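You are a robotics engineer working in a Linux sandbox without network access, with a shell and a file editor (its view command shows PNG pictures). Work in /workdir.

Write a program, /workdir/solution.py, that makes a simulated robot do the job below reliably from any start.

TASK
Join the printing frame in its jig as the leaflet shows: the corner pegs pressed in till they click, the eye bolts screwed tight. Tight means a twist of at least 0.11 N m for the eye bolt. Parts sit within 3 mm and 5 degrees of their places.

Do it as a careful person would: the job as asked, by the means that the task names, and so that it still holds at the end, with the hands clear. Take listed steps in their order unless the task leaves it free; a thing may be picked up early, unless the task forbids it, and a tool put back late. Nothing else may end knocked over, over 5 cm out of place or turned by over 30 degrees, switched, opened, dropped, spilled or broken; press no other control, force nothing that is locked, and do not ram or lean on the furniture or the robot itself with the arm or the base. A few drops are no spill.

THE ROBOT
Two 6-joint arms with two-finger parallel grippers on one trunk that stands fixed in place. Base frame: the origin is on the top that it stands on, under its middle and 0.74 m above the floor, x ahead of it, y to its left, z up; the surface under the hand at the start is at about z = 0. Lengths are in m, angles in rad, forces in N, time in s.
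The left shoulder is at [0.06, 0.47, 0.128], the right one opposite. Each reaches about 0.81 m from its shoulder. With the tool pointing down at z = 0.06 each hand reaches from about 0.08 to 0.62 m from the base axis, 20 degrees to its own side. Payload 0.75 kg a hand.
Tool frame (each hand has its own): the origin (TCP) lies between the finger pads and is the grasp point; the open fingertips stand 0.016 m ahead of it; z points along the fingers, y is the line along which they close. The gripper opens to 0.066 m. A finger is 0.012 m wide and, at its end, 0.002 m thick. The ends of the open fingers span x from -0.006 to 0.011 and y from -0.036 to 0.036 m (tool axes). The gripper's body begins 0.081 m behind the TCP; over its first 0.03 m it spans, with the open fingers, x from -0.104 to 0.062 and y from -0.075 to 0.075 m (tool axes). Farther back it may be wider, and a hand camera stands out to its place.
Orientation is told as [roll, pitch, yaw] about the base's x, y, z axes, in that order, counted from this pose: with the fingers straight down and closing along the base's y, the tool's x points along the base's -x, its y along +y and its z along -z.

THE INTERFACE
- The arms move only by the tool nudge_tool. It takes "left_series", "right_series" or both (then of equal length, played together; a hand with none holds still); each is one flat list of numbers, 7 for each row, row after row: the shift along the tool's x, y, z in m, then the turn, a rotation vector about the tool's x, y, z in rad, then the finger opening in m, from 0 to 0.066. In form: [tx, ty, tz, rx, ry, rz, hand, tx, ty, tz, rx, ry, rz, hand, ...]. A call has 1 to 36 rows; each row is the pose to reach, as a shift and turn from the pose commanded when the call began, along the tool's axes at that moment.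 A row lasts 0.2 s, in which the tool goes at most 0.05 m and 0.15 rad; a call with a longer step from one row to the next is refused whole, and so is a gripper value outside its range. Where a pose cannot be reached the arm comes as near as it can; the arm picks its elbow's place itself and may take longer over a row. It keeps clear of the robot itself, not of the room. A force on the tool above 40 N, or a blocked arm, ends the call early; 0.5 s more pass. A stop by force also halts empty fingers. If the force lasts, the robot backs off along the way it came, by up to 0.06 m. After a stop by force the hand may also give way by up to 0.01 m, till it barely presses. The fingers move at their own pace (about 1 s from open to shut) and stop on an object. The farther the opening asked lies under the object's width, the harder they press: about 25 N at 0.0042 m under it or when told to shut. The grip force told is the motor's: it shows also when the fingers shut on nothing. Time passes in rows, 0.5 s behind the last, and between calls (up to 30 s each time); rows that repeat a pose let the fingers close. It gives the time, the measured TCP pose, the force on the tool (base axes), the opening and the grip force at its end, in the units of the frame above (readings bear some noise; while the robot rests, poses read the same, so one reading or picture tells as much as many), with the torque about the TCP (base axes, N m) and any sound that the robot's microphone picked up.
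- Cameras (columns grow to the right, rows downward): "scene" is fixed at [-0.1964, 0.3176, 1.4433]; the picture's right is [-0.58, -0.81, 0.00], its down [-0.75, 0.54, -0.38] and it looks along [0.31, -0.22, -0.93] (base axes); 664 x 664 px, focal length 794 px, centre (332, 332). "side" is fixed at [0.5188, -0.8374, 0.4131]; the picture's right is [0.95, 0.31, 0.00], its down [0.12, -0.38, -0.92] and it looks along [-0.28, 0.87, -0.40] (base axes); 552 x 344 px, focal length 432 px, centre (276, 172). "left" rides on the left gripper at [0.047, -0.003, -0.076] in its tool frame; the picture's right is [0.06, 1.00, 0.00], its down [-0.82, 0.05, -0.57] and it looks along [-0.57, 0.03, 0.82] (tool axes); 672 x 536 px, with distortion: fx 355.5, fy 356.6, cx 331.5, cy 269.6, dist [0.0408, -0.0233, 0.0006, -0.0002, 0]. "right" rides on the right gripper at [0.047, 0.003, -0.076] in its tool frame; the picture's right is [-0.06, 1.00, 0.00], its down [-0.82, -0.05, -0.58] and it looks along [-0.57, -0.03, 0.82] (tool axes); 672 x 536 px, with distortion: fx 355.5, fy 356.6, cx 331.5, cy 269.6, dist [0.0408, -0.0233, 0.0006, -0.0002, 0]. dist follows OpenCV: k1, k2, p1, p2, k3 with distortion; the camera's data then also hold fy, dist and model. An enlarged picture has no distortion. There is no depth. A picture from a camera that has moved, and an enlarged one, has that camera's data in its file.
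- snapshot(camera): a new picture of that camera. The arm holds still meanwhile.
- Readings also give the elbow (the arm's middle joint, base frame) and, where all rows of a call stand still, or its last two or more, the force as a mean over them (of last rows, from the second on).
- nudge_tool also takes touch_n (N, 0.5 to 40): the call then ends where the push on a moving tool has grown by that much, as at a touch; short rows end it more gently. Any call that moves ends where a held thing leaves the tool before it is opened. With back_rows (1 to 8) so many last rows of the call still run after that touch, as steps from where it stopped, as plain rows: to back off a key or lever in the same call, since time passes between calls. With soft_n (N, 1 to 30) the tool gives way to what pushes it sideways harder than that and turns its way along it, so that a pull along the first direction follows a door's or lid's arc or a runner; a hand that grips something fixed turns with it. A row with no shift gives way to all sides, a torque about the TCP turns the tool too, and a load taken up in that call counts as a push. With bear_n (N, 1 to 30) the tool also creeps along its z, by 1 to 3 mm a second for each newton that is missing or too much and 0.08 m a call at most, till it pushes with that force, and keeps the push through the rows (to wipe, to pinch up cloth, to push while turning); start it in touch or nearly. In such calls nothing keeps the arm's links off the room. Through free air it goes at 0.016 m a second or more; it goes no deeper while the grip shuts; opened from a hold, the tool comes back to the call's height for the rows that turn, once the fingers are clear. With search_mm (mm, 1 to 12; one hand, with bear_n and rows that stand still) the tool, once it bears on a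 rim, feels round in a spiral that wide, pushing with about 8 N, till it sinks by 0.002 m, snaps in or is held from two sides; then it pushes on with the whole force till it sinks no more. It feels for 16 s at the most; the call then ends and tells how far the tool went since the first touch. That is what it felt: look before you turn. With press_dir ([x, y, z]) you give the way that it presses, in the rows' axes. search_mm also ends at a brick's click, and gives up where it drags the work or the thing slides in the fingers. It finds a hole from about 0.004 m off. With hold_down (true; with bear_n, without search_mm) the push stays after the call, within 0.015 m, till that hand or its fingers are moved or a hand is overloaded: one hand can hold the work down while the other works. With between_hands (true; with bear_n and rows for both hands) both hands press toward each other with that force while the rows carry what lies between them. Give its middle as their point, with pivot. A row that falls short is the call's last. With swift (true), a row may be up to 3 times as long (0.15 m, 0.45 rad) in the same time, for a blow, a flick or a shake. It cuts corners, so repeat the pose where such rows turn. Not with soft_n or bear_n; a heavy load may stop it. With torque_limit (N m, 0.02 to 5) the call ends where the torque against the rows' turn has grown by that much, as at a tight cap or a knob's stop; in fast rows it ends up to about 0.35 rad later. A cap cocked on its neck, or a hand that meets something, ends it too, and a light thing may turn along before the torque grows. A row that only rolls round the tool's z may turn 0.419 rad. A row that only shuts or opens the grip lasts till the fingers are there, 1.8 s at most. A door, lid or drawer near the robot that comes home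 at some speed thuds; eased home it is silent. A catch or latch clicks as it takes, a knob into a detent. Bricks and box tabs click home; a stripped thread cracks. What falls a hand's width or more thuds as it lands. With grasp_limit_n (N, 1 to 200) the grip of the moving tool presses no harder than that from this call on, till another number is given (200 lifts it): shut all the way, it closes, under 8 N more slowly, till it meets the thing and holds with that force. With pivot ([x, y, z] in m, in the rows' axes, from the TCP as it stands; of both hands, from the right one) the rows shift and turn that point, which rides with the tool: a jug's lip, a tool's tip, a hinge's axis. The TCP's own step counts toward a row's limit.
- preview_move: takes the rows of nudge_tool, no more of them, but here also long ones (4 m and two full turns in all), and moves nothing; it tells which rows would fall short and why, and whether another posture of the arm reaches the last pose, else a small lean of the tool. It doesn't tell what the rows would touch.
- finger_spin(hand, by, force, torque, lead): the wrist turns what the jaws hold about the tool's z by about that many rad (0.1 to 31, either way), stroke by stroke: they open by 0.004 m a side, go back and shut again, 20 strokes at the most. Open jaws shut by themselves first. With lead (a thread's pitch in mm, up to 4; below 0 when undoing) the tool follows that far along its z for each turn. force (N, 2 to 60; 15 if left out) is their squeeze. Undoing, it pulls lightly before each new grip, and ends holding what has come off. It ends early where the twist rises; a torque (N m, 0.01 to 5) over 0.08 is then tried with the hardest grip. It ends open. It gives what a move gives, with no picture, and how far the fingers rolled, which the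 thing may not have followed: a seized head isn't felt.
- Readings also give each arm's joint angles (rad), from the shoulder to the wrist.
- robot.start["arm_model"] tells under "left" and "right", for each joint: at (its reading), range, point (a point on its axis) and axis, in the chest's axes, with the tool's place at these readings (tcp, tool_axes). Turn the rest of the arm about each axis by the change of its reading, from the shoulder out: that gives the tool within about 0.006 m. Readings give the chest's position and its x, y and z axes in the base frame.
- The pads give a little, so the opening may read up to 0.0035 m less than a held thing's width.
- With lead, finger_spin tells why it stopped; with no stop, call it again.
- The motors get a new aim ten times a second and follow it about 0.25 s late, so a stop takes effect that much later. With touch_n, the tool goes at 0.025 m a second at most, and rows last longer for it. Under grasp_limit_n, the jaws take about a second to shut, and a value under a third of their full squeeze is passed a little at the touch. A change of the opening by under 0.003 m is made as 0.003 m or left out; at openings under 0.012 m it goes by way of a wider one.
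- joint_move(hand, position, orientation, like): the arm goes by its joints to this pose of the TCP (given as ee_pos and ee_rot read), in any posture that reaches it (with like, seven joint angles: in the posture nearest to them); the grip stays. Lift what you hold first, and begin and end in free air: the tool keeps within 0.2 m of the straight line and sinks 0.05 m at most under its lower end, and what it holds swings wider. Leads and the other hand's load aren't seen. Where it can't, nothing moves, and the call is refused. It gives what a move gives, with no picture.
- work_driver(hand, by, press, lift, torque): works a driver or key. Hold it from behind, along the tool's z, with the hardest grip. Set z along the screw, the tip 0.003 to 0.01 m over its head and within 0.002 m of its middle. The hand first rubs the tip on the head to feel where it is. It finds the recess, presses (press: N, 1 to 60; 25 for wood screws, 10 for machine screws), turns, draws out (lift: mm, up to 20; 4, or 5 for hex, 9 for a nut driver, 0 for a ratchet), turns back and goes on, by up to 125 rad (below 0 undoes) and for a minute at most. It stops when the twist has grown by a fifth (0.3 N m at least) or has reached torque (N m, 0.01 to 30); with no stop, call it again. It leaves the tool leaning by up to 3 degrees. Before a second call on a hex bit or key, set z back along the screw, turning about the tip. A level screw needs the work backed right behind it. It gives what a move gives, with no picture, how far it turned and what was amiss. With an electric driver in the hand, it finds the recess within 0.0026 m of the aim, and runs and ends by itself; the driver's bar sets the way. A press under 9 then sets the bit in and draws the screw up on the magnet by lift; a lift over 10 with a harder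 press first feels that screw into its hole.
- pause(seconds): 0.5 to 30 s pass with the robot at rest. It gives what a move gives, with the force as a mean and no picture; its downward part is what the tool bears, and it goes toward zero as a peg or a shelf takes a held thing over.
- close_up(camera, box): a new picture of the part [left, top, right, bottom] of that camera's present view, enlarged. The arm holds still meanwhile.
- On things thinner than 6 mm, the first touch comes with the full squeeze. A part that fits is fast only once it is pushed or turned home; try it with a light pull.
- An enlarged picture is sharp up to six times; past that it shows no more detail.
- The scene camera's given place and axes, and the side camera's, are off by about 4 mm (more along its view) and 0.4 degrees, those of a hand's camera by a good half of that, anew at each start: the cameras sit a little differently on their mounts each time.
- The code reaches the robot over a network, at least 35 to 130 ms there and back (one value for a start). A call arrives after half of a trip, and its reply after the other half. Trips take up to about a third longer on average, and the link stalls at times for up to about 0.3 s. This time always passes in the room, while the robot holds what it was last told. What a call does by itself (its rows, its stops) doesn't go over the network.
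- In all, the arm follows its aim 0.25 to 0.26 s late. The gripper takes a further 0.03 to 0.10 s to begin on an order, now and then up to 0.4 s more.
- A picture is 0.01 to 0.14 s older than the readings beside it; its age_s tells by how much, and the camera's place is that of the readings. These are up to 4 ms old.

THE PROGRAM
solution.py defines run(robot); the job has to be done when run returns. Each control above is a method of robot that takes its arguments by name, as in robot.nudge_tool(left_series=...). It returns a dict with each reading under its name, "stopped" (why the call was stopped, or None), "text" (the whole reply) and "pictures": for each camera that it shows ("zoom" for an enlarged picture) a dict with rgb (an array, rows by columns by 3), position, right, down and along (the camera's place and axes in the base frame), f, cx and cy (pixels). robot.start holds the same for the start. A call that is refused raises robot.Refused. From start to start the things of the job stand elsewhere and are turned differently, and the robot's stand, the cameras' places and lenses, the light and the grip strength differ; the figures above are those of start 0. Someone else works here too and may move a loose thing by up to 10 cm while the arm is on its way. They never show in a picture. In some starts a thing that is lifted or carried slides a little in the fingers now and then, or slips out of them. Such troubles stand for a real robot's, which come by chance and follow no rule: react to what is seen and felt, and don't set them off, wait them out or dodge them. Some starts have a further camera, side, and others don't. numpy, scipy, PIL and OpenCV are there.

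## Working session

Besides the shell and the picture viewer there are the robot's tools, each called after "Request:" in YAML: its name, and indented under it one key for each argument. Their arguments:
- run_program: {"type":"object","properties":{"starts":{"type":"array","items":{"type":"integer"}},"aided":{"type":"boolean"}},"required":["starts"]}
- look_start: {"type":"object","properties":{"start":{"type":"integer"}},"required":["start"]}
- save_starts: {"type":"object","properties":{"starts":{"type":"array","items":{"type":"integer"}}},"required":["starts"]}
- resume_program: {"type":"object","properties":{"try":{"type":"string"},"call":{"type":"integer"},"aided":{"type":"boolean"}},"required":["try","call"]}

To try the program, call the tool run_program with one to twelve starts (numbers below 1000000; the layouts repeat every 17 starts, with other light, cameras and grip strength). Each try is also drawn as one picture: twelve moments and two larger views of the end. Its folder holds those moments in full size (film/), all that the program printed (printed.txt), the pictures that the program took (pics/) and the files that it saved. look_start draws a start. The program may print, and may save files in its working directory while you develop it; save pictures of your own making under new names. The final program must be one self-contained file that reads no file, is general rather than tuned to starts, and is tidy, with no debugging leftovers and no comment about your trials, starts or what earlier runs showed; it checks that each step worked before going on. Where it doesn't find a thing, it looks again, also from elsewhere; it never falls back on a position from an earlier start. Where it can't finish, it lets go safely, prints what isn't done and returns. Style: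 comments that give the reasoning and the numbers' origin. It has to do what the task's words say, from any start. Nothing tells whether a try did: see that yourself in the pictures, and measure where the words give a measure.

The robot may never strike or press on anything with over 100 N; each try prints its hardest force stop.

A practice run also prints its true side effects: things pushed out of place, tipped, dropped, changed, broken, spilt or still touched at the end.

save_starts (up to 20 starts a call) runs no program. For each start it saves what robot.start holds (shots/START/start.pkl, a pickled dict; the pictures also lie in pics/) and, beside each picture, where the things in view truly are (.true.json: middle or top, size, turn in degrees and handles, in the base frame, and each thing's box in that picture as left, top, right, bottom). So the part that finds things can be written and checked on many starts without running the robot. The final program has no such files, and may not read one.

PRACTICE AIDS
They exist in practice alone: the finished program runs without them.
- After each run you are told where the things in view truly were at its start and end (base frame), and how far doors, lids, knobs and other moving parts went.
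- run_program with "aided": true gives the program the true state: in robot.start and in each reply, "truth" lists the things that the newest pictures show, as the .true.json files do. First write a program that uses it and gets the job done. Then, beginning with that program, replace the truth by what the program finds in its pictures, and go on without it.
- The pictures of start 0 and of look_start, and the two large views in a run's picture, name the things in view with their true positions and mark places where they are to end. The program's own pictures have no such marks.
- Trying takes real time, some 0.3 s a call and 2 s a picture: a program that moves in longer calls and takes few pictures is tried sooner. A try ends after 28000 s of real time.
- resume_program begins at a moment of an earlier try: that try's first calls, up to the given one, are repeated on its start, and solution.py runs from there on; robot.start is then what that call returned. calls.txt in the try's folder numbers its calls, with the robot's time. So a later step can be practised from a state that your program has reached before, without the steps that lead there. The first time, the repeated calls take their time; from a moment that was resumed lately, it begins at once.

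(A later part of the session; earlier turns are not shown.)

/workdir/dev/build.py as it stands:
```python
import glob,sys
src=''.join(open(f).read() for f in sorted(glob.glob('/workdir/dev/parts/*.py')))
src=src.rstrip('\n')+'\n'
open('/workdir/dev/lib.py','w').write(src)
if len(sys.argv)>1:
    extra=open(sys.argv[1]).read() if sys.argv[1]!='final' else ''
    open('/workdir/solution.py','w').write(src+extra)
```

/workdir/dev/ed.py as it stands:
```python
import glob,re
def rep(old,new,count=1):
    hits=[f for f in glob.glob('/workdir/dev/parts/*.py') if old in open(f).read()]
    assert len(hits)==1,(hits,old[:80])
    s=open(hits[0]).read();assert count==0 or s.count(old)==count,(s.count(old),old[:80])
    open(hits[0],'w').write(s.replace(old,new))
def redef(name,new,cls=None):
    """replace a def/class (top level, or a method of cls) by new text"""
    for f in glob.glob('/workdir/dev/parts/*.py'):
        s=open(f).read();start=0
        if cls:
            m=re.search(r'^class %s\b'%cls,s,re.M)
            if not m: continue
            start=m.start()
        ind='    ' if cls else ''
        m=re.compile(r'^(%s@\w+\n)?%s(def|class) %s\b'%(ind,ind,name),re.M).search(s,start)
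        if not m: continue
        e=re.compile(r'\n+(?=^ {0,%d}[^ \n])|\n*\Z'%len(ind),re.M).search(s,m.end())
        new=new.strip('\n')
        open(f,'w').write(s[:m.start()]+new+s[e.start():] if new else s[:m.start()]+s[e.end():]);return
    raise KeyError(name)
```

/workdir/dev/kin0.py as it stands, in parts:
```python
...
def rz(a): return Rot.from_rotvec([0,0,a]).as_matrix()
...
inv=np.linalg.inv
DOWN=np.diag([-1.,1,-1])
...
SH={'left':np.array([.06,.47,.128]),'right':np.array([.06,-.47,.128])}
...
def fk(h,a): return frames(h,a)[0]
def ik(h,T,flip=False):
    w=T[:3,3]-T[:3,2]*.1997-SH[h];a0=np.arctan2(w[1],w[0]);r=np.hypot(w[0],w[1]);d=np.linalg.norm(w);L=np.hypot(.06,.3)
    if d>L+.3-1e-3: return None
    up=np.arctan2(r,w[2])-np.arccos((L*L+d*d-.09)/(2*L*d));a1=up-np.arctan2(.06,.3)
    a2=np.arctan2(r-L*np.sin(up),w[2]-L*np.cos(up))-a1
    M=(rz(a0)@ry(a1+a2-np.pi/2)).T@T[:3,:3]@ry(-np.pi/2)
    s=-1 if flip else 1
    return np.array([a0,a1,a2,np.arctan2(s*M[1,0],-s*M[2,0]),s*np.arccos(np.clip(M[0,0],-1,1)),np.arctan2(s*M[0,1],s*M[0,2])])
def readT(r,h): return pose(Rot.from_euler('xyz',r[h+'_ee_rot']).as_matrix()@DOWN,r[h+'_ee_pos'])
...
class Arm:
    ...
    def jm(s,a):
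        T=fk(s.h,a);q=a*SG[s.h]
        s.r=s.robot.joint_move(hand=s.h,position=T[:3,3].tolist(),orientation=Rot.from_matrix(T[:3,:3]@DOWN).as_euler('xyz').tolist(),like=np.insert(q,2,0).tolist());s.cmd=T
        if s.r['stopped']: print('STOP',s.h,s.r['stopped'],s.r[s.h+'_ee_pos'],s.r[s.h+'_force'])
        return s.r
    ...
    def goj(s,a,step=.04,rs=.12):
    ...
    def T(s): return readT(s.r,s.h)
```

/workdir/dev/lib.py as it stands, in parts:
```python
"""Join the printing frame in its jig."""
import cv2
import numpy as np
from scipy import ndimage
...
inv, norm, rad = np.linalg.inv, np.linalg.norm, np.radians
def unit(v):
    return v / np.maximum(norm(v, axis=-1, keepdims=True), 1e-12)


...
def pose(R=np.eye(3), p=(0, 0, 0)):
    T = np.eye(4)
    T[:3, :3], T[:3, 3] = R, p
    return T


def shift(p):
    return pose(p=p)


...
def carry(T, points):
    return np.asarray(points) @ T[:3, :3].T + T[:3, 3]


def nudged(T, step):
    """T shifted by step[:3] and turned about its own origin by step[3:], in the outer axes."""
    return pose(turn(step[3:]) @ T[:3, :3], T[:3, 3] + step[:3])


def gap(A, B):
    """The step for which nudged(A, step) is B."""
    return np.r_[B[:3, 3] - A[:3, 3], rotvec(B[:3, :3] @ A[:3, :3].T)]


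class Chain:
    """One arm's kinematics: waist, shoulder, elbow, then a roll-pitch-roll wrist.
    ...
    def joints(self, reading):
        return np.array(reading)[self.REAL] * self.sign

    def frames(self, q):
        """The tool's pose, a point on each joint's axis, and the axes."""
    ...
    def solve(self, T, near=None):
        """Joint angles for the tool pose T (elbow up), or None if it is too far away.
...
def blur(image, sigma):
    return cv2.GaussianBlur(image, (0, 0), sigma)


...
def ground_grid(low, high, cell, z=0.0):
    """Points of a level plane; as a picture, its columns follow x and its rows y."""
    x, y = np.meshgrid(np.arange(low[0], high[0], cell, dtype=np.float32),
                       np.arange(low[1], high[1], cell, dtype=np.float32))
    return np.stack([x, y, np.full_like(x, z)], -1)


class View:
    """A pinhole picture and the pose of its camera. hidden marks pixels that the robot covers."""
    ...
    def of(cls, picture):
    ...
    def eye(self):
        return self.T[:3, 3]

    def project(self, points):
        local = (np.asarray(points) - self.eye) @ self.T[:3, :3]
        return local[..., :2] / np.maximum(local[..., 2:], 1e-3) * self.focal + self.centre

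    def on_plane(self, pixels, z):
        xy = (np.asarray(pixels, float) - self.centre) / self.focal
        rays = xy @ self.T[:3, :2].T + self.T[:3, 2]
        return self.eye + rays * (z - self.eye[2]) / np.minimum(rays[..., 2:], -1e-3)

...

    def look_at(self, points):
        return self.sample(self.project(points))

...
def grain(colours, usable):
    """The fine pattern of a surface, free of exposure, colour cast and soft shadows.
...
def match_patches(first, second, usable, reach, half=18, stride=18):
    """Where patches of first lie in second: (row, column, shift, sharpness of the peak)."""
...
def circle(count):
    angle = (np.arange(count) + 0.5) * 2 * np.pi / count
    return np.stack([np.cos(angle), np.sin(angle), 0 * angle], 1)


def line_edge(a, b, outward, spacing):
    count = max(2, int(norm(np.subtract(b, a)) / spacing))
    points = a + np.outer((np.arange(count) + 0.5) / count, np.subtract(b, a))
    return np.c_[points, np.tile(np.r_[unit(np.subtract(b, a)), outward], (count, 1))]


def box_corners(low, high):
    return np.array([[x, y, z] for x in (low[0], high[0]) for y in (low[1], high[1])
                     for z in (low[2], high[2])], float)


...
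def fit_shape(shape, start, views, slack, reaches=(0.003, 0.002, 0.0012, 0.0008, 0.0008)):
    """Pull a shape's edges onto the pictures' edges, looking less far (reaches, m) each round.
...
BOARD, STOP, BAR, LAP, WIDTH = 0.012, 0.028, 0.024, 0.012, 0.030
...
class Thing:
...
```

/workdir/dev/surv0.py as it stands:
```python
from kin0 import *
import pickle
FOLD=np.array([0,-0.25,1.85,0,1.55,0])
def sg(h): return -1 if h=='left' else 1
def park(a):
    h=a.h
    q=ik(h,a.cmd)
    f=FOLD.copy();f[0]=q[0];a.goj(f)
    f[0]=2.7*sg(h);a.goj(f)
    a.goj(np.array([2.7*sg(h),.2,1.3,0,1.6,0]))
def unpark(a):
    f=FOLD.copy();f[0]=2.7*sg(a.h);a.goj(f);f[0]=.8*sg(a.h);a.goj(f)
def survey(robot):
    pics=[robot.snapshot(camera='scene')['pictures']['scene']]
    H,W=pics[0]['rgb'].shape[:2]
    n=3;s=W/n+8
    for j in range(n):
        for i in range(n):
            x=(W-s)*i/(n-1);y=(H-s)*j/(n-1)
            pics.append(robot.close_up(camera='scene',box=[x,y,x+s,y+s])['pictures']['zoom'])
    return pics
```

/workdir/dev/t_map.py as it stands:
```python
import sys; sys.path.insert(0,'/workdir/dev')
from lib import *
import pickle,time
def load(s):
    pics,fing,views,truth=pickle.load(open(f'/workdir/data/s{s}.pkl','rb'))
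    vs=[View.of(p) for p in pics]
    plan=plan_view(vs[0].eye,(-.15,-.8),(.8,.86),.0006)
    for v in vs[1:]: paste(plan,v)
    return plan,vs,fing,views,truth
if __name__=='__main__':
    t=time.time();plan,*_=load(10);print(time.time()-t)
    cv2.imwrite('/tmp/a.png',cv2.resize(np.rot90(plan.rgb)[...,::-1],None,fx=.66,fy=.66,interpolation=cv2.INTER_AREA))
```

```bash
cd /workdir/dev
cat > parts/f_locate.py <<'E'

# ---------------------------------------------------------------- where a hand really is
# From here on a hand's pose has its origin midway between the fingers' ends, and the room's
# frame is that of the plan view, which lies a centimetre or so off the robot's own.

TIP = shift((0.0025, 0, 0.0167))  # the fingers' ends in the tool frame, from their outline


class Fingers:
    """The two wedge-shaped fingers, as measured from their outline at several openings."""
    middle = np.array([0.0445, 0, -0.0927])  # fits turn about the camera's seat

    def __init__(self, opening):
        self.sides = [(way, Y * way * (opening / 2 - 0.0002)) for way in (1, -1)]

    def edges(self, eye):
        lines = np.array([[(3.5, 0, 0), (-3.5, 0, 0), Z],
                          [(-7.5, 0.7, -7), (-19.3, 4, -39.7), -X],
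                          [(6.5, 5.3, -7.8), (13.8, 21.5, -44.3), Y + Z]]) / 1000
        rows = np.vstack([line_edge(a + side, b + side, unit(outward), norm(a - b) / 16)
                          for way, side in self.sides for a, b, outward in lines * (1, way, 1)])
        return np.c_[rows, np.ones(len(rows))]

    def bodies(self):
        corners = np.array([(5, 0, 0), (-5, 0, 0), (5, 2, 0), (-36, 8.5, -86), (21, 4.5, -45),
                            (16, 27, -55), (24, 40, -75), (0, 40, -90)]) / 1000
        return [corners * (1, way, 1) + side for way, side in self.sides]


class Ground:
    """The bench and the jig's board as the scene camera saw them: a map to find a camera by."""

    def __init__(self, plan, jig):
        self.plan, self.jig = plan, jig

    def board_distance(self, points):
        local = carry(inv(self.jig.T), points)[..., :2]
        return (np.abs(local) - self.jig.shape.solids[0].half[:2]).max(-1)

    def height(self, points):
        return BOARD * (self.board_distance(points) < 0)

    def matches(self, view, cell, reach):
        """Rows of [a point of the ground, its pixel in the view, a 2 x 2 weight]."""
        height = view.eye[2]
        middle, half = (view.eye + view.T[:3, 2] * height)[:2], 0.08 + height
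        grid = ground_grid(middle - half, middle + half, cell)
        outside = self.board_distance(grid)
        grid[outside < 0, 2] = BOARD
        usable = (np.abs(outside - 0.006) > 0.008) & (norm(grid - view.eye, axis=-1) < 4 * height)
        patterns = []
        for source in (self.plan, view):
            colours, seen = source.softened(0.4 * cell * source.focal / source.eye[2]).look_at(grid)
            patterns.append(colours)
            usable &= seen
        rows = []
        for i, j, offset, weight in match_patches(*(grain(p, usable) for p in patterns), usable, reach):
            seen_at = grid[i, j] + np.r_[offset * cell, 0]
            rows.append(np.r_[grid[i, j], view.project(seen_at), weight.ravel() / cell])
        return np.reshape(rows, (-1, 9))

    def locate(self, view, slack):
        """Correct view.T, which may be off by slack (m at the ground). Gives the pose's
        information matrix, or None if too little of the ground was recognised."""
        start, fine = view.T, max(0.0007, view.eye[2] / 230)
        prior = np.r_[[slack] * 3, [slack / 0.2] * 3]
        passes = [(0.0016, int(slack / 0.0016) + 2)] * (slack > 0.006) + [(fine, 8), (fine, 3)]
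        for cell, reach in passes:
            rows = self.matches(view, cell, reach)
            if len(rows) < 10:
                break
            points, weight = rows[:, :3], rows[:, 5:].reshape(-1, 2, 2) / 0.12
            for width in np.geomspace(3 * reach, 1.5, 9):
                seen = view.on_plane(rows[:, 3:5], points[:, 2:])
                ray = seen - view.eye
                slide = np.eye(3)[:2] - ray[:, :2, None] / ray[:, 2:, None] * Z
                J = weight @ np.concatenate([slide, np.cross(ray[:, None], slide)], 2)
                miss = (weight @ (points - seen)[:, :2, None])[..., 0]
                w = 0.25 / (1 + (miss ** 2).sum(1) / width ** 2) ** 2  # patches overlap fourfold
                information = np.einsum("n,nki,nkj", w, J, J)
                pull = np.einsum("n,nki,nk", w, J, miss) + gap(view.T, start) / prior ** 2
                view.T = nudged(view.T, np.linalg.solve(information + np.diag(prior ** -2), pull))
            view.stat = (len(rows), int((norm(miss, axis=1) < 2.5).sum()), np.median(norm(miss, axis=1)))
            if (norm(miss, axis=1) < 2.5).sum() < 8:
                break
        else:
            return information
        view.T = start
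E
cat > /tmp/e.py <<'E'
from ed import *
rep('''    def look_at(self, points):''','''    def softened(self, sigma):
        """A copy that may be sampled sparsely without aliasing."""
        view = copy.copy(self)
        if sigma > 0.6:
            view.rgb = blur(self.rgb, sigma)
        return view

    def look_at(self, points):''')
rep('import cv2\n','import copy\n\nimport cv2\n')
E
./py /tmp/e.py; ./py build.py
cat > t_loc.py <<'E'
from tools import *
from kin0 import readT
np.set_printoptions(suppress=True,precision=1,linewidth=160)
found=pickle.load(open('/workdir/data/found.pkl','rb'))
def setup(s):
    plan,vs,fing,views,truth=load(s)
    jT,lf,th=found[s];jig=Thing('jig',jT);th=[Thing(*t) for t in th]
    a,b=lf;back=np.cross(unit(b-a),Z)
    B=[np.array([a,b,a+back*.193+Z*.265,b+back*.193+Z*.265]),box_corners((-.05,-.05,0),(.05,.05,.1))]+jig.bodies()[1:]+[b for t in th for b in t.bodies()]
    for y in (.47,-.47): B+=[np.vstack([circle(8)*.125+(.06,y,z) for z in(0,.02)]),np.vstack([circle(8)*.08+(.06,y,z) for z in(0,.15)])]
    plan.hide(B+[box_corners((-.5,-1,0),(-.06,1,0))],4)
    return Ground(plan,jig),B,th,views,fing
if __name__=='__main__':
  res={}
  for s in map(int,sys.argv[2:]):
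    g,B,th,views,fing=setup(s)
    for h in views:
        M=None;res[s,h]=[]
        for r,p,c in views[h]+fing[h]:
            v=View.of(p);T=readT(r,h)@TIP
            if M is None:
                v.T=inv(T)@v.T
                E,met,_=fit_shape(Fingers(.066),np.eye(4),[v],[.003]*3+[.004]*3,(.01,.006,.003,.0015,.001,.0006))
                M=inv(E)@v.T;print(s,h,'mount',gap(v.T,M)*1e3,met)
            v.T=T@M;v.hide([carry(T,b) for b in Fingers(r[h+'_width']).bodies()],4);hid=v.hidden.copy()
            t=time.time();I=g.locate(v,.035)
            if I is not None:
                v.hide(B,4);I=g.locate(v,.005)
            if I is None: print('FAIL',s,h,getattr(v,'stat',0));res[s,h].append(None);continue
            d=gap(T,v.T@inv(M));sd=np.sqrt(np.diag(inv(I)))
            if sys.argv[1]=='v': print(d[:3]*1e3,np.degrees(d[3:]),np.degrees(T[:3,:3].T@d[3:]),sd[:3]*1e4,np.degrees(sd[3:])*10,np.round(v.stat,1),'%.1fs'%(time.time()-t))
            res[s,h].append((r,T,v.T,M,I))
    pickle.dump({h:res[s,h] for h in views},open(f'/workdir/data/loc{s}.pkl','wb'))
E
cat > /tmp/e.py <<'E'
from ed import *
redef('hide','''
    def hide(self, bodies, margin=0):
        """Mark what convex bodies (each given by its corners) cover."""
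        for corners in bodies:
            depth = (corners - self.eye) @ self.T[:3, 2] - 0.01
            front, back = depth > 0, depth <= 0
            if not front.any():
                continue
            # What lies behind the camera is cut off, 1 cm ahead of it.
            share = (depth[front, None] / (depth[front, None] - depth[back]))[..., None]
            cut = corners[front, None] * (1 - share) + corners[back] * share
            pixels = self.project(np.vstack([corners[front], cut.reshape(-1, 3)]))
            hull = cv2.convexHull(np.clip(pixels, -3e4, 3e4).round().astype(np.int32))
            cv2.fillConvexPoly(self.hidden, hull, 1)
            if margin:
                cv2.polylines(self.hidden, [hull], True, 1, 2 * margin)
''','View')
E
./py /tmp/e.py; ./py build.py; ./py t_loc.py v 3
```

```text
3 left mount [-0.9 -0.4 -0.3  0.2 -0.1 -0.2] 0.9894736842105263
[-6.5 -3.6 -0.4] [-2.  -1.1  3.5] [-2.2 -0.6 -3.5] [0.4 0.5 0.5] [0.1 0.1 0.1] [408.  402.    0.8] 2.2s
[-7.2 -4.7  0.1] [-1.9 -1.4  3.5] [ 2.4  0.1 -3.5] [0.7 1.  0.5] [0.3 0.2 0.1] [138.  135.    0.7] 1.1s
[-5.   0.1  0.6] [-1.5 -1.9  3.5] [-0.8 -2.2 -3.5] [0.9 0.8 0.9] [0.2 0.2 0.1] [161.  156.    0.8] 1.3s
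[-6.1 -5.  -0.1] [-1.8 -1.4  3.6] [ 2.   1.1 -3.6] [0.8 0.7 0.5] [0.2 0.2 0.1] [211.  211.    0.7] 1.4s
[-8.1 -5.2 -0.1] [-2.1 -1.2  3.5] [ 2.4 -0.  -3.6] [0.6 0.9 0.5] [0.2 0.2 0.1] [191.  190.    0.7] 1.4s
[-5.  -0.5  0.5] [-1.4 -1.9  3.5] [-1.9 -1.4 -3.5] [1.1 0.7 0.8] [0.2 0.2 0.1] [242. 230.   1.] 1.5s
[-6.3 -5.1 -0. ] [-1.8 -1.5  3.5] [ 1.8  1.5 -3.5] [0.7 0.5 0.5] [0.1 0.2 0.1] [180.  176.    0.6] 1.4s
[-7.9 -3.7 -0.4] [-2.  -1.2  3.4] [ 0.6 -2.3 -3.4] [0.6 0.6 0.5] [0.2 0.1 0.1] [289.  275.    0.8] 1.9s
[-6.1 -4.8  0.2] [-1.8 -1.4  3.5] [ 1.2  2.  -3.5] [0.8 0.5 0.5] [0.1 0.2 0.1] [240.  233.    0.7] 1.5s
[-9.6 -5.2  0.1] [-3.4 -1.3  1.9] [ 2.4  0.1 -3.3] [0.7 1.2 0.9] [0.2 0.1 0.2] [291.  289.    0.9] 1.8s
[-3.7 -0.9 -1.4] [ 0.3 -1.3  4.3] [ 2.3 -1.2 -3.6] [1.1 1.5 0.4] [0.3 0.2 0.1] [128.  124.    0.8] 1.1s
[-5.2 -4.5  1.5] [-1.4 -0.5  4. ] [ 2.   1.3 -3.6] [0.8 0.7 0.4] [0.2 0.2 0.1] [210.  208.    0.5] 1.4s
[-10.1  -5.    0.5] [-3.1 -0.5  2.6] [ 2.1 -1.2 -3.3] [0.6 1.1 0.9] [0.2 0.2 0.2] [199.  194.    0.8] 1.5s
[-2.   2.8 -1.1] [ 0.5 -1.4  4.1] [-2.1  1.3 -3.7] [0.9 1.1 0.9] [0.2 0.1 0.2] [276.  258.    0.9] 1.8s
[-7.4 -4.5  0.2] [-2.  -1.3  3.6] [ 2.  -1.2 -3.6] [2.9 2.2 1.8] [0.5 0.8 0.2] [70.  67.   0.4] 0.8s
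[-7.4 -4.5  0.3] [-2.  -1.3  3.6] [ 2.  -1.2 -3.6] [2.1 2.1 1.7] [0.5 0.5 0.2] [80.  77.   0.5] 1.0s
[-7.4 -4.6  0.3] [-2.  -1.3  3.6] [ 2.  -1.2 -3.6] [1.5 1.7 1.5] [0.4 0.4 0.2] [130.  127.    0.7] 1.5s
3 right mount [-2.  -2.4  0.3  0.3 -0.3  0.5] 0.9923166157069776
[-0.9 -5.3  3.4] [ 0.6  4.5 -0.9] [ 1.5 -4.3  0.9] [0.4 0.8 0.8] [0.2 0.2 0.1] [269.  265.    0.9] 1.6s
[-2.3 -4.6  3.5] [ 0.2  4.5 -0.7] [4.3 1.1 0.6] [0.7 0.7 0.7] [0.2 0.2 0.1] [252.  250.    0.7] 1.7s
[ 0.5 -7.7  4.1] [0.3 4.6 0.2] [-3.1 -3.5 -0.2] [0.5 0.7 0.6] [0.2 0.2 0.1] [311.  304.    0.9] 1.8s
[-5.1 -3.8  2.9] [ 0.9  4.1 -1.1] [-2.5  3.4  1. ] [0.6 0.8 0.7] [0.2 0.2 0.1] [277.  276.    0.8] 1.7s
[ 0.4 -8.7  4.1] [-0.2  4.5 -0.3] [-3.4 -3.1  0.3] [0.6 0.6 0.6] [0.1 0.2 0.1] [380.  374.    0.8] 2.1s
[-3.4 -1.2  1.9] [ 1.7  4.4 -0.9] [ 0.6 -4.7  0.9] [0.5 1.  0.8] [0.2 0.2 0.1] [324.  322.    0.7] 1.8s
[-4.4 -3.6  2.1] [ 1.2  4.2 -0.9] [-4.2 -1.3  0.9] [0.7 0.6 0.7] [0.2 0.2 0.1] [308.  305.    0.7] 1.8s
[-5.3 -3.7  2.6] [ 0.7  4.1 -0.9] [-0.8  4.1  0.9] [0.5 0.9 0.8] [0.2 0.2 0.1] [265.  263.    0.6] 1.7s
[ 1.9 -8.3  4.2] [-0.9  4.5 -0.4] [ 0.6 -4.6  0.3] [0.6 0.9 0.8] [0.2 0.2 0.1] [283.  278.    0.8] 1.6s
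[  2.  -11.9  -3. ] [-1.5  4.  -1.1] [1.3 4.2 0.5] [0.8 1.3 1. ] [0.3 0.3 0.2] [196.  195.    0.7] 1.4s
[-4.7 -5.3  1.3] [-0.   4.4 -1.3] [3.8 2.5 0.6] [0.8 0.8 0.8] [0.2 0.2 0.1] [303.  297.    0.9] 1.9s
[-0.9  0.2  7.5] [ 2.1  4.3 -0.6] [ 1.1 -4.7  0.2] [0.6 1.2 1. ] [0.2 0.2 0.2] [309.  302.    0.8] 1.8s
[-0.3 -5.1  8.9] [1.1 4.4 0.7] [-1.6  4.1 -1.3] [1.6 1.3 0.5] [0.3 0.4 0.1] [151.  150.    0.6] 1.2s
[ 0.9 -7.7  5.5] [-0.8  4.3  1.2] [ 2.1  3.8 -1.2] [0.9 1.  0.8] [0.2 0.2 0.1] [187.  178.    0.8] 1.3s
[-2.7 -6.3  4. ] [ 0.1  4.3 -0.1] [-0.   4.3  0. ] [4.1 1.8 1.1] [0.3 1.  0.1] [100.  100.    0.5] 1.0s
[-2.6 -6.4  4.1] [ 0.1  4.4 -0.1] [-0.1  4.4  0. ] [1.9 1.8 0.8] [0.4 0.5 0.1] [107.  107.    0.4] 1.0s
[-2.7 -6.4  4.1] [ 0.1  4.4 -0.1] [-0.1  4.4  0. ] [0.9 1.7 0.8] [0.3 0.2 0.1] [161.  160.    0.6] 1.2s
```

```bash
cd /workdir/dev; (./py t_loc.py q 0 1 2 4 5 6 7 > /tmp/l1.txt 2>&1 &  ./py t_loc.py q 8 9 10 11 12 13 14 > /tmp/l2.txt 2>&1; wait); grep -c mount /tmp/l1.txt /tmp/l2.txt; grep -v mount /tmp/l1.txt /tmp/l2.txt; awk '/mount/{print $NF}' /tmp/l?.txt | sort | head -3
```

```text
/tmp/l1.txt:14
/tmp/l2.txt:14
/tmp/l1.txt:FAIL 2 left 0
/tmp/l1.txt:FAIL 2 left 0
/tmp/l2.txt:FAIL 9 left (11, 7, np.float64(1.9258524837345812))
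0.8727861512945864
0.9270833333333334
0.9602165759759551
```

```bash
cd /workdir/dev; cat > t_mod.py <<'E'
from tools import *
from scipy.optimize import minimize
np.set_printoptions(suppress=True,precision=2,linewidth=170)
st=pickle.load(open('/workdir/shots/0/start.pkl','rb'))
CH={h:Chain(st['arm_model'][h],np.array(st['chest position'])) for h in('left','right')}
D=[]
for s in range(15):
    L=pickle.load(open(f'/workdir/data/loc{s}.pkl','rb'))
    for h in L:
        rows=[]
        for k,e in enumerate(L[h]):
            if e is None: print('none',s,h,k);continue
            if k in(14,15): continue
            r,T,C,M,I=e;q=CH[h].solve(T@inv(TIP),CH[h].joints(r[h+'_joint angles']))
            rows.append((q,gap(T@inv(TIP),C@inv(M)@inv(TIP)),r))
        D.append((s,h,rows))
def feats(ch,q):
    T,P,A=ch.frames(q);p=T[:3,3];F={}
    rot=lambda a,at:np.r_[np.cross(a,p-at),a];tr=lambda a:np.r_[a,0,0,0]
    for i,a in enumerate(np.eye(3)):
        F['bt%d'%i]=tr(a);F['br%d'%i]=rot(a,P[0]);F['tt%d'%i]=tr(T[:3,i]);F['tr%d'%i]=rot(T[:3,i],p);F['wr%d'%i]=rot(a,p)
    for i in range(6): F['j%d'%i]=rot(A[i],P[i]);F['o%d'%i]=rot(A[i],p);F['g%d'%i]=rot(A[i],P[i])*q[i]
    for i in (1,2,3,4): F['sag%d'%i]=rot(A[i],P[i])*np.cross((p+P[4])/2-P[i],-Z).dot(A[i])/.3
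    F['sc']=tr((p-P[0])*(1,1,0));F['l1']=tr(unit(P[2]-P[1]));F['l2']=tr(unit(P[3]-P[2]))
    return F
if __name__=='__main__':
    names=list(feats(CH['left'],D[0][2][0][0]))
    Hs=[np.vstack([np.array(list(feats(CH[h],q).values())).T for q,_,_ in rows]) for s,h,rows in D];ys=[np.concatenate([g for _,g,_ in rows]) for s,h,rows in D]
    sg=np.full(len(names),.01);n=np.array([.0002]*3+[.001]*3)
    for it in range(400):
        a=0;b=0;rs=[];ms=[]
        for H,y in zip(Hs,ys):
            w=np.tile(1/n,len(y)//6);Hw=H*w[:,None];C=inv(Hw.T@Hw+np.diag(sg**-2.));m=C@Hw.T@(y*w)
            a=a+m**2;b=b+1-np.diag(C)/sg**2;rs.append((y-H@m).reshape(-1,6));ms.append(m)
        sg=np.maximum(np.sqrt(a/np.maximum(b,1e-9)),1e-6);r=np.vstack(rs);n=np.sqrt((r**2).mean(0)/(1-b.sum()/r.size))
    print({k:(round(float(v*1e3),1),round(float(m*1e3),1)) for k,v,m in zip(names,sg,np.mean(ms,0)) if v>5e-5});print(n*1e3)
E
./py t_mod.py
```

```text
none 2 left 5
none 2 left 6
none 9 left 9
{'bt0': (8.7, -2.4), 'br0': (3.2, 1.5), 'tt0': (1.1, 1.1), 'tr0': (2.3, -0.2), 'wr0': (0.1, 0.0), 'bt1': (6.8, -0.2), 'br1': (6.1, 1.3), 'tt1': (0.1, -0.0), 'tr1': (2.8, 0.9), 'wr1': (0.5, 0.0), 'bt2': (0.5, 0.1), 'br2': (8.7, -3.4), 'tt2': (1.0, -0.7), 'tr2': (22.1, -0.3), 'wr2': (0.8, 0.0), 'j0': (8.7, -3.4), 'o0': (0.8, 0.0), 'g0': (0.3, -0.0), 'j1': (5.2, -0.5), 'o1': (1.2, -0.1), 'j2': (3.7, -1.3), 'o2': (1.2, -0.1), 'j3': (36.4, 17.4), 'o3': (1.5, -0.2), 'j4': (25.9, -1.7), 'o4': (2.1, -0.1), 'g4': (0.7, 0.1), 'j5': (22.1, -0.3), 'o5': (22.1, -0.3), 'sag1': (0.3, 0.0), 'sag3': (4.5, 1.7), 'sc': (1.0, 0.0), 'l1': (1.1, 0.4), 'l2': (1.0, 0.4)}
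[0.14 0.13 0.16 0.92 0.85 0.81]
```

```bash
cd /workdir
cat > solution.py <<'E'
import sys; sys.path.insert(0,'/workdir/dev')
from surv0 import *
def run(robot):
    A={h:Arm(robot,h) for h in SH}
    rng=np.random.default_rng(1);log=[]
    for h,a in A.items():
        for rad in (.3,.55):
            ang=.95*sg(h)
            T=pose(rz(ang)@DOWN,[SH[h][0]+rad*np.cos(ang),SH[h][1]+rad*np.sin(ang),.09])
            if h=='left' and rad==.3: 
                f=FOLD.copy();f[0]=.9;A['right'].goj(f)
            q0=ik(h,T);a.goj(q0);a.jm(q0);log.append((h,rad,'jm',q0,a.r))
            for k in range(2):
                a.r=robot.pause(seconds=1);log.append((h,rad,'pause',q0,a.r))
            amp=np.array([.015,.012,.02,.03,.03,.03])
            for u in list(np.arange(1,6)/5)+list(np.arange(4,-6,-1)/5)+list(np.arange(-4,6)/5):
                q=q0+amp*u;a.rows([fk(h,q)]);log.append((h,rad,'tri',q,a.r))
            for k in range(3):
                a.r=robot.pause(seconds=3);log.append((h,rad,'pause',q,a.r))
        f=FOLD.copy();f[0]=ang;a.goj(f)
    pickle.dump(log,open('log.pkl','wb'))
E
```

```text
(no output)
```

Request:
run_program:
  starts: [0,4,5,7]
  aided: true

```text
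start 0: the program ran to its end; ended at 151 s after 131 calls; force stops 0; side effects: none; picture: runs/009_start0/film.png
truly, at the start (base frame, m): pale long bar middle [0.223, 0.27, 0.012], turned 6.0 degrees; dark long bar middle [0.315, 0.394, 0.012], turned 0.0 degrees; short bar middle [0.297, -0.387, 0.012], turned -95.0 degrees; short bar middle [0.297, -0.127, 0.012], turned 55.0 degrees; corner peg middle [0.407, -0.278, 0.008], turned -36.0 degrees; corner peg middle [0.414, -0.03, 0.008], turned 23.0 degrees; corner peg middle [0.13, -0.183, 0.008], turned -117.0 degrees; corner peg middle [0.302, -0.218, 0.008], turned 6.0 degrees; eye bolt middle [0.325, 0.518, 0.007], turned -46.0 degrees; eye bolt middle [0.268, 0.337, 0.007], turned -46.0 degrees; peg holder middle [0.285, -0.27, 0.015], turned -90.0 degrees; frame leaflet middle [0.574, 0.197, 0.133], turned -84.0 degrees; eye bolt holder middle [0.251, 0.482, 0.012], turned -68.0 degrees
truly, at the end (base frame, m): pale long bar middle [0.223, 0.27, 0.012], turned 6.0 degrees; dark long bar middle [0.315, 0.394, 0.012], turned 0.0 degrees; short bar middle [0.297, -0.387, 0.012], turned -95.0 degrees; short bar middle [0.297, -0.127, 0.012], turned 55.0 degrees; corner peg middle [0.407, -0.278, 0.008], turned -36.0 degrees; corner peg middle [0.414, -0.03, 0.008], turned 23.0 degrees; corner peg middle [0.13, -0.183, 0.008], turned -117.0 degrees; corner peg middle [0.302, -0.218, 0.008], turned 6.0 degrees; eye bolt middle [0.325, 0.518, 0.007], turned -46.0 degrees; eye bolt middle [0.268, 0.337, 0.007], turned -46.0 degrees; peg holder middle [0.285, -0.27, 0.015], turned -90.0 degrees; eye bolt holder middle [0.251, 0.482, 0.012], turned -68.0 degrees; frame leaflet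 middle [0.574, 0.197, 0.133], turned -84.0 degrees

start 4: the program ran to its end; ended at 162 s after 131 calls; force stops 0; side effects: none; picture: runs/009_start4/film.png
truly, at the start (base frame, m): pale long bar middle [0.187, 0.095, 0.012], turned -172.0 degrees; dark long bar middle [0.52, 0.189, 0.012], turned -6.0 degrees; short bar middle [0.173, -0.294, 0.012], turned -142.0 degrees; short bar middle [0.449, -0.357, 0.012], turned 1.0 degrees; corner peg middle [0.392, -0.327, 0.008], turned 67.0 degrees; corner peg middle [0.218, -0.477, 0.008], turned 169.0 degrees; corner peg middle [0.27, -0.571, 0.008], turned -106.0 degrees; corner peg middle [0.311, -0.323, 0.008], turned -45.0 degrees; eye bolt middle [0.433, 0.277, 0.007], turned -131.0 degrees; eye bolt middle [0.428, 0.061, 0.011], turned 0.0 degrees; peg holder middle [0.331, -0.504, 0.015], turned -92.0 degrees; eye bolt holder middle [0.335, 0.27, 0.012], turned -90.0 degrees; frame leaflet middle [0.611, -0.183, 0.133], turned -90.0 degrees
truly, at the end (base frame, m): pale long bar middle [0.187, 0.095, 0.012], turned -172.0 degrees; dark long bar middle [0.52, 0.189, 0.012], turned -6.0 degrees; short bar middle [0.173, -0.294, 0.012], turned -142.0 degrees; short bar middle [0.449, -0.357, 0.012], turned 1.0 degrees; corner peg middle [0.392, -0.327, 0.008], turned 67.0 degrees; corner peg middle [0.218, -0.477, 0.008], turned 169.0 degrees; corner peg middle [0.27, -0.571, 0.008], turned -106.0 degrees; corner peg middle [0.311, -0.323, 0.008], turned -45.0 degrees; eye bolt middle [0.433, 0.277, 0.007], turned -131.0 degrees; eye bolt middle [0.428, 0.061, 0.011], turned 0.0 degrees; eye bolt holder middle [0.335, 0.27, 0.012], turned -90.0 degrees; peg holder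 middle [0.331, -0.504, 0.015], turned -92.0 degrees; frame leaflet middle [0.611, -0.183, 0.133], turned -90.0 degrees

start 5: the program ran to its end; ended at 151 s after 131 calls; force stops 0; side effects: none; picture: runs/009_start5/film.png
truly, at the start (base frame, m): pale long bar middle [0.362, 0.29, 0.012], turned -2.0 degrees; dark long bar middle [0.371, 0.389, 0.012], turned -11.0 degrees; short bar middle [0.474, 0.036, 0.012], turned -176.0 degrees; short bar middle [0.158, -0.332, 0.012], turned -103.0 degrees; corner peg middle [0.204, 0.054, 0.008], turned -77.0 degrees; corner peg middle [0.352, -0.133, 0.008], turned 67.0 degrees; corner peg middle [0.128, -0.197, 0.008], turned 12.0 degrees; corner peg middle [0.376, -0.337, 0.008], turned 33.0 degrees; eye bolt middle [0.397, 0.053, 0.019], turned 118.0 degrees; eye bolt middle [0.209, 0.174, 0.009], turned 172.0 degrees; peg holder middle [0.217, -0.219, 0.015], turned -82.0 degrees; eye bolt holder middle [0.335, 0.47, 0.012], turned -90.0 degrees; frame leaflet middle [0.634, 0.058, 0.133], turned -95.0 degrees
truly, at the end (base frame, m): pale long bar middle [0.362, 0.29, 0.012], turned -2.0 degrees; dark long bar middle [0.371, 0.389, 0.012], turned -11.0 degrees; short bar middle [0.474, 0.036, 0.012], turned -176.0 degrees; short bar middle [0.158, -0.332, 0.012], turned -103.0 degrees; corner peg middle [0.204, 0.054, 0.008], turned -77.0 degrees; corner peg middle [0.352, -0.133, 0.008], turned 67.0 degrees; corner peg middle [0.128, -0.197, 0.008], turned 12.0 degrees; corner peg middle [0.376, -0.337, 0.008], turned 33.0 degrees; eye bolt middle [0.397, 0.053, 0.019], turned 118.0 degrees; eye bolt middle [0.209, 0.174, 0.009], turned 172.0 degrees; peg holder middle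 [0.217, -0.219, 0.015], turned -82.0 degrees; eye bolt holder middle [0.335, 0.47, 0.012], turned -90.0 degrees

start 7: the program ran to its end; ended at 153 s after 131 calls; force stops 0; side effects: none; picture: runs/009_start7/film.png
truly, at the start (base frame, m): pale long bar middle [0.225, 0.202, 0.012], turned 171.0 degrees; dark long bar middle [0.226, 0.29, 0.012], turned 170.0 degrees; short bar middle [0.134, -0.146, 0.012], turned 82.0 degrees; short bar middle [0.232, -0.254, 0.012], turned -65.0 degrees; corner peg middle [0.481, -0.197, 0.008], turned -38.0 degrees; corner peg middle [0.396, -0.324, 0.008], turned -56.0 degrees; corner peg middle [0.355, -0.452, 0.008], turned 134.0 degrees; corner peg middle [0.444, -0.312, 0.008], turned -167.0 degrees; eye bolt middle [0.411, 0.03, 0.019], turned 16.0 degrees; eye bolt middle [0.44, 0.434, 0.007], turned -57.0 degrees; frame leaflet middle [0.585, 0.102, 0.133], turned -84.0 degrees; peg holder middle [0.335, -0.37, 0.015], turned -90.0 degrees; eye bolt holder middle [0.335, 0.37, 0.012], turned -90.0 degrees
truly, at the end (base frame, m): pale long bar middle [0.225, 0.202, 0.012], turned 171.0 degrees; dark long bar middle [0.226, 0.29, 0.012], turned 170.0 degrees; short bar middle [0.134, -0.146, 0.012], turned 82.0 degrees; short bar middle [0.232, -0.254, 0.012], turned -65.0 degrees; corner peg middle [0.481, -0.197, 0.008], turned -38.0 degrees; corner peg middle [0.396, -0.324, 0.008], turned -56.0 degrees; corner peg middle [0.355, -0.452, 0.008], turned 134.0 degrees; corner peg middle [0.444, -0.312, 0.008], turned -167.0 degrees; eye bolt middle [0.411, 0.03, 0.019], turned 16.0 degrees; eye bolt middle [0.44, 0.434, 0.007], turned -57.0 degrees; peg holder middle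 [0.335, -0.37, 0.015], turned -90.0 degrees; eye bolt holder middle [0.335, 0.37, 0.012], turned -90.0 degrees; frame leaflet middle [0.585, 0.102, 0.133], turned -84.0 degrees
```

```bash
cd /workdir/dev; cat > /tmp/v.py <<'E'
from kin0 import *
import pickle
np.set_printoptions(suppress=True,precision=1,linewidth=170)
try:
    import matplotlib; matplotlib.use('Agg'); import matplotlib.pyplot as plt
except Exception as e: plt=None;print(e)
for s in (0,5):
  log=pickle.load(open(f'/workdir/runs/009_start{s}/log.pkl','rb'))
  for h,rad in ((('right',.55),) if s==0 else (('left',.3),)):
    L=[l for l in log if l[0]==h and l[1]==rad];q0=L[0][3]
    for _,_,k,q,r in L:
        m=ik(h,readT(r,h));T,P,A=frames(h,m);J=np.c_[np.cross(A,T[:3,3]-P),A]
        tau=J@np.r_[r[h+'_force'],r[h+'_wrist_torque']]
        print(k[:3],r['clock'],'%.1f'%((q-q0)[0]/.015),(m-q0)*1e3,(q-m)*1e3,' '.join('%.2f'%t for t in tau))
E
./py /tmp/v.py
```

```text
No module named 'matplotlib'
jm 115.5 0.0 [ 2.6 11.   8.2  2.   3.7 -0.5] [ -2.6 -11.   -8.2  -2.   -3.7   0.5] 0.33 0.54 1.08 0.13 0.79 0.01
pau 117.1 0.0 [ 2.4  9.9  9.9  2.   1.1 -0.7] [-2.4 -9.9 -9.9 -2.  -1.1  0.7] 0.08 0.08 0.76 0.06 0.71 -0.00
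pau 118.7 0.0 [ 3.1 10.7  8.6  0.   1.8  2.1] [ -3.1 -10.7  -8.6  -0.   -1.8  -2.1] -0.30 1.14 1.43 -0.12 0.81 0.03
tri 119.4 0.2 [ 3.4 12.5  7.6  5.1  7.8  4.2] [ -0.4 -10.1  -3.6   0.9  -1.8   1.8] -0.08 0.05 0.63 -0.08 0.59 -0.01
tri 120.2 0.4 [ 3.1 15.6 14.1 10.6 14.2 12.7] [  2.9 -10.8  -6.1   1.4  -2.2  -0.7] 0.30 -0.16 0.71 0.07 0.79 -0.03
tri 121.0 0.6 [ 3.8 14.3 18.2 18.7 12.2 14.1] [ 5.2 -7.1 -6.2 -0.7  5.8  3.9] 0.14 -0.63 -0.56 0.03 -0.23 -0.01
tri 121.7 0.8 [10.1 18.9 15.4 22.2 21.2 20.5] [ 1.9 -9.3  0.6  1.8  2.8  3.5] 0.51 -0.60 -0.33 0.17 -0.00 -0.01
tri 122.5 1.0 [11.6 21.  26.  28.3 29.2 29. ] [ 3.4 -9.  -6.   1.7  0.8  1. ] -0.05 0.02 0.59 -0.06 0.56 0.05
tri 123.2 0.8 [11.2 22.1 24.7 29.9 29.5 23.6] [  0.8 -12.5  -8.7  -5.9  -5.5   0.4] 0.28 0.01 0.36 0.13 0.40 0.04
tri 124.0 0.6 [11.4 22.9 22.2 22.6 25.5 21.8] [ -2.4 -15.7 -10.2  -4.6  -7.5  -3.8] 0.25 0.32 0.61 0.11 0.46 -0.00
tri 124.8 0.4 [ 9.7 22.3 23.  12.8 13.6 13.3] [ -3.7 -17.5 -15.   -0.8  -1.6  -1.3] 0.25 0.57 0.60 0.16 0.32 0.04
tri 125.5 0.2 [ 7.1 25.2 17.   5.6  8.8 10.8] [ -4.1 -22.8 -13.    0.4  -2.8  -4.8] 0.18 -0.01 -0.01 0.12 -0.01 0.02
tri 126.3 0.0 [ 3.4 24.4 15.5  0.3  6.1  5.4] [ -3.4 -24.4 -15.5  -0.3  -6.1  -5.4] 0.11 0.76 0.87 0.04 0.48 -0.01
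tri 127.1 -0.2 [-1.2 22.9 17.7 -2.2 -5.6 -6.1] [ -1.8 -25.3 -21.7  -3.8  -0.4   0.1] 0.01 0.23 -0.06 0.02 -0.19 -0.02
tri 127.8 -0.4 [ -4.   22.8  14.7  -9.2 -14.6  -8.4] [ -2.  -27.6 -22.7  -2.8   2.6  -3.6] -0.12 0.84 0.22 -0.01 -0.23 0.01
tri 128.6 -0.6 [ -5.9  23.   -2.2 -16.2 -12.1 -17. ] [ -3.1 -30.2  -9.8  -1.8  -5.9  -1. ] 0.24 -0.36 -0.17 0.11 0.01 0.02
tri 129.4 -0.8 [ -7.2  21.2   0.5 -25.  -24.2 -17.4] [ -4.8 -30.8 -16.5   1.    0.2  -6.6] -0.05 0.47 -0.26 0.05 -0.50 0.02
tri 130.1 -1.0 [-11.4  22.2  -4.1 -30.8 -26.  -29.2] [ -3.6 -34.2 -15.9   0.8  -4.   -0.8] -0.19 0.77 0.40 -0.00 -0.02 0.02
tri 130.9 -0.8 [-11.3  21.6  -3.4 -25.8 -28.9 -28.4] [ -0.7 -31.2 -12.6   1.8   4.9   4.4] 0.03 0.06 -0.92 -0.02 -0.98 -0.04
tri 131.7 -0.6 [-11.7  21.4  -3.5 -19.  -20.3 -22.4] [  2.7 -28.6  -8.5   1.    2.3   4.4] -0.46 0.03 -0.15 -0.18 -0.23 -0.03
tri 132.5 -0.4 [-11.   19.4   8.1 -14.2 -20.8 -20. ] [  5.  -24.2 -16.1   2.2   8.8   8. ] 0.04 -0.22 -1.06 -0.01 -0.95 0.03
tri 133.4 -0.2 [ -7.8  20.   10.3  -7.1 -14.4  -7.4] [  4.8 -22.4 -14.3   1.1   8.4   1.4] -0.41 -0.25 -0.49 -0.15 -0.39 -0.01
tri 134.2 0.0 [-4.6 20.2  8.9 -1.1  0.9 -4.6] [  4.6 -20.2  -8.9   1.1  -0.9   4.6] -0.24 -0.04 0.27 -0.14 0.26 -0.01
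tri 135.0 0.2 [-1.9 19.7 10.2  3.   3.1 -1. ] [  4.9 -17.3  -6.2   3.    2.9   7. ] -0.35 0.08 -0.26 -0.11 -0.35 -0.05
tri 135.7 0.4 [ 0.8 18.8 16.4  9.4  6.7  8.4] [  5.2 -14.   -8.4   2.6   5.3   3.6] -0.21 -0.21 -0.55 -0.12 -0.47 0.02
tri 136.5 0.6 [ 5.9 19.5 19.1 14.6 10.2 12.3] [  3.1 -12.3  -7.1   3.4   7.8   5.7] -0.42 0.11 0.05 -0.15 -0.04 0.04
tri 137.2 0.8 [ 6.5 17.3 22.5 22.4 18.6 23.8] [ 5.5 -7.7 -6.5  1.6  5.4  0.2] 0.04 -0.76 -0.30 -0.06 0.11 -0.02
tri 138.0 1.0 [10.6 18.8 27.7 27.9 23.8 25.8] [ 4.4 -6.8 -7.7  2.1  6.2  4.2] -0.39 -0.39 -0.34 -0.14 -0.11 0.01
pau 141.6 1.0 [11.2 20.2 29.4 28.  24.7 26.5] [ 3.8 -8.2 -9.4  2.   5.3  3.5] -0.29 -0.43 -0.10 -0.13 0.15 0.00
pau 145.1 1.0 [11.5 21.9 28.  28.1 26.4 26.9] [ 3.5 -9.9 -8.   1.9  3.6  3.1] 0.30 0.11 0.37 0.07 0.29 -0.01
pau 148.7 1.0 [11.9 22.  29.5 28.1 24.8 27.2] [  3.1 -10.   -9.5   1.9   5.2   2.8] -0.12 0.03 0.37 -0.11 0.35 -0.04
jm 5.3 0.0 [ 1.6 12.5  1.3  4.5 -1.8 -4.5] [ -1.6 -12.5  -1.3  -4.5   1.8   4.5] -0.11 -0.15 -0.67 -0.04 -0.34 0.02
pau 6.9 0.0 [ 1.6 11.3  3.5  4.5 -2.8 -4.6] [ -1.6 -11.3  -3.5  -4.5   2.8   4.6] -0.00 0.02 -0.35 0.05 -0.23 0.04
pau 8.4 0.0 [ 1.2 10.9  4.3  4.5 -3.2 -4.9] [ -1.2 -10.9  -4.3  -4.5   3.2   4.9] 0.22 -0.14 -0.66 0.13 -0.35 -0.01
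tri 9.2 0.2 [ 2.1 11.2  3.8  3.6  6.1  6.4] [ 0.9 -8.8  0.2  2.4 -0.1 -0.4] -0.16 -0.26 -0.51 -0.09 -0.28 0.01
tri 9.9 0.4 [ 2.2 11.5 10.9 10.5  7.6  5.3] [ 3.8 -6.7 -2.9  1.5  4.4  6.7] 0.07 -0.05 -0.52 0.02 -0.32 0.00
tri 10.7 0.6 [ 2.6 11.1 13.6 18.9 15.1 10.9] [ 6.4 -3.9 -1.6 -0.9  2.9  7.1] 0.03 -0.23 -0.08 -0.03 -0.01 -0.05
tri 11.5 0.8 [ 8.1 12.7 14.6 19.9 21.1 27. ] [ 3.9 -3.1  1.4  4.1  2.9 -3. ] -0.03 -0.18 0.03 -0.05 0.10 -0.02
tri 12.2 1.0 [10.8 12.7 25.3 26.3 22.3 27.8] [ 4.2 -0.7 -5.3  3.7  7.7  2.2] 0.18 -0.06 -0.47 0.12 -0.29 -0.00
tri 13.1 0.8 [10.6 16.8 25.4 26.2 23.1 24.6] [ 1.4 -7.2 -9.4 -2.2  0.9 -0.6] 0.06 0.21 0.86 0.03 0.39 -0.01
tri 13.9 0.6 [ 9.6 16.8 22.5 20.2 23.2 22.4] [ -0.6  -9.6 -10.5  -2.2  -5.2  -4.4] -0.03 0.13 0.23 -0.00 0.10 -0.00
tri 14.6 0.4 [ 8.6 16.2 19.3 13.6 16.4 14.4] [ -2.6 -11.4 -11.3  -1.6  -4.4  -2.4] 0.21 0.04 0.32 0.13 0.24 0.02
tri 15.4 0.2 [ 6.9 16.9 13.4 10.6 11.6  5. ] [ -3.9 -14.5  -9.4  -4.6  -5.6   1. ] 0.07 0.53 0.94 0.06 0.32 0.01
tri 16.2 0.0 [ 6.8 16.8 12.4  2.5  0.8  5.6] [ -6.8 -16.8 -12.4  -2.5  -0.8  -5.6] -0.00 0.16 0.32 0.04 0.15 0.02
tri 16.9 -0.2 [ 2.7 16.1 10.3 -4.7 -7.4 -4. ] [ -5.7 -18.5 -14.3  -1.3   1.4  -2. ] 0.36 0.23 -0.08 0.25 -0.12 0.03
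tri 17.7 -0.4 [ -1.6  14.4   9.5 -10.4 -14.   -7.6] [ -4.4 -19.2 -17.5  -1.6   2.   -4.4] 0.20 0.35 0.23 0.16 0.01 0.01
tri 18.4 -0.6 [ -4.8  13.7   0.4 -18.3 -14.3 -11.9] [ -4.2 -20.9 -12.4   0.3  -3.7  -6.1] 0.13 0.28 0.28 0.10 0.11 -0.00
tri 19.3 -0.8 [ -9.6  13.9  -1.6 -26.  -23.9 -19.7] [ -2.4 -23.5 -14.4   2.   -0.1  -4.3] -0.14 0.50 0.11 -0.04 -0.15 0.03
tri 20.1 -1.0 [-11.4   9.7  -2.6 -31.1 -34.1 -25.8] [ -3.6 -21.7 -17.4   1.1   4.1  -4.2] 0.15 0.25 -0.03 0.12 -0.12 0.01
tri 20.8 -0.8 [-14.1   9.8  -3.9 -23.  -34.6 -29.5] [  2.1 -19.4 -12.1  -1.   10.6   5.5] -0.22 0.22 0.01 -0.15 -0.15 -0.01
tri 21.6 -0.6 [ -7.2   9.7  -4.8 -23.7 -23.3 -11.5] [ -1.8 -16.9  -7.2   5.7   5.3  -6.5] 0.09 0.34 -0.03 0.03 -0.25 -0.01
tri 22.3 -0.4 [ -7.3   9.7  -3.8 -15.7 -18.2 -15.6] [  1.3 -14.5  -4.2   3.7   6.2   3.6] -0.16 -0.04 -0.52 -0.10 -0.38 -0.02
tri 23.1 -0.2 [ -6.9   8.4  -1.6  -7.9 -12.9 -11.1] [  3.9 -10.8  -2.4   1.9   6.9   5.1] 0.12 -0.09 -0.51 0.04 -0.34 0.00
tri 23.9 0.0 [ -5.4   9.9   6.2  -0.  -11.1  -4.4] [ 5.4 -9.9 -6.2  0.  11.1  4.4] -0.02 -0.09 -0.61 -0.09 -0.39 -0.04
tri 24.8 0.2 [0.6 8.8 8.3 5.8 1.8 2.9] [ 2.4 -6.4 -4.3  0.2  4.2  3.1] 0.17 -0.02 -0.01 0.12 -0.02 0.02
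tri 25.6 0.4 [ 7.8  9.2 12.2  6.3  2.5 19.8] [-1.8 -4.4 -4.2  5.7  9.5 -7.8] -0.08 -0.24 -0.54 -0.06 -0.25 0.00
tri 26.3 0.6 [ 7.4 10.4 14.9 14.4  9.4 15.7] [ 1.6 -3.2 -2.9  3.6  8.6  2.3] -0.05 -0.24 -0.56 -0.01 -0.32 0.03
tri 27.1 0.8 [ 7.  12.  18.7 22.  17.9 21.9] [ 5.  -2.4 -2.7  2.   6.1  2.1] -0.14 -0.24 -0.46 -0.04 -0.21 0.01
tri 27.9 1.0 [ 9.1 13.  23.8 29.6 21.4 26.6] [ 5.9 -1.  -3.8  0.4  8.6  3.4] 0.23 -0.42 -0.66 0.12 -0.20 -0.01
pau 31.4 1.0 [ 8.8 14.3 25.6 30.9 22.3 25.8] [ 6.2 -2.3 -5.6 -0.9  7.7  4.2] 0.04 -0.27 -0.01 0.02 0.08 0.01
pau 35.0 1.0 [ 9.3 14.  27.5 30.9 21.6 26.1] [ 5.7 -2.  -7.5 -0.9  8.4  3.9] 0.10 0.03 -0.10 0.07 -0.17 -0.00
pau 38.5 1.0 [10.  14.8 27.8 31.1 22.5 26.8] [ 5.  -2.8 -7.8 -1.1  7.5  3.2] 0.16 0.02 0.11 0.12 0.04 0.01
```

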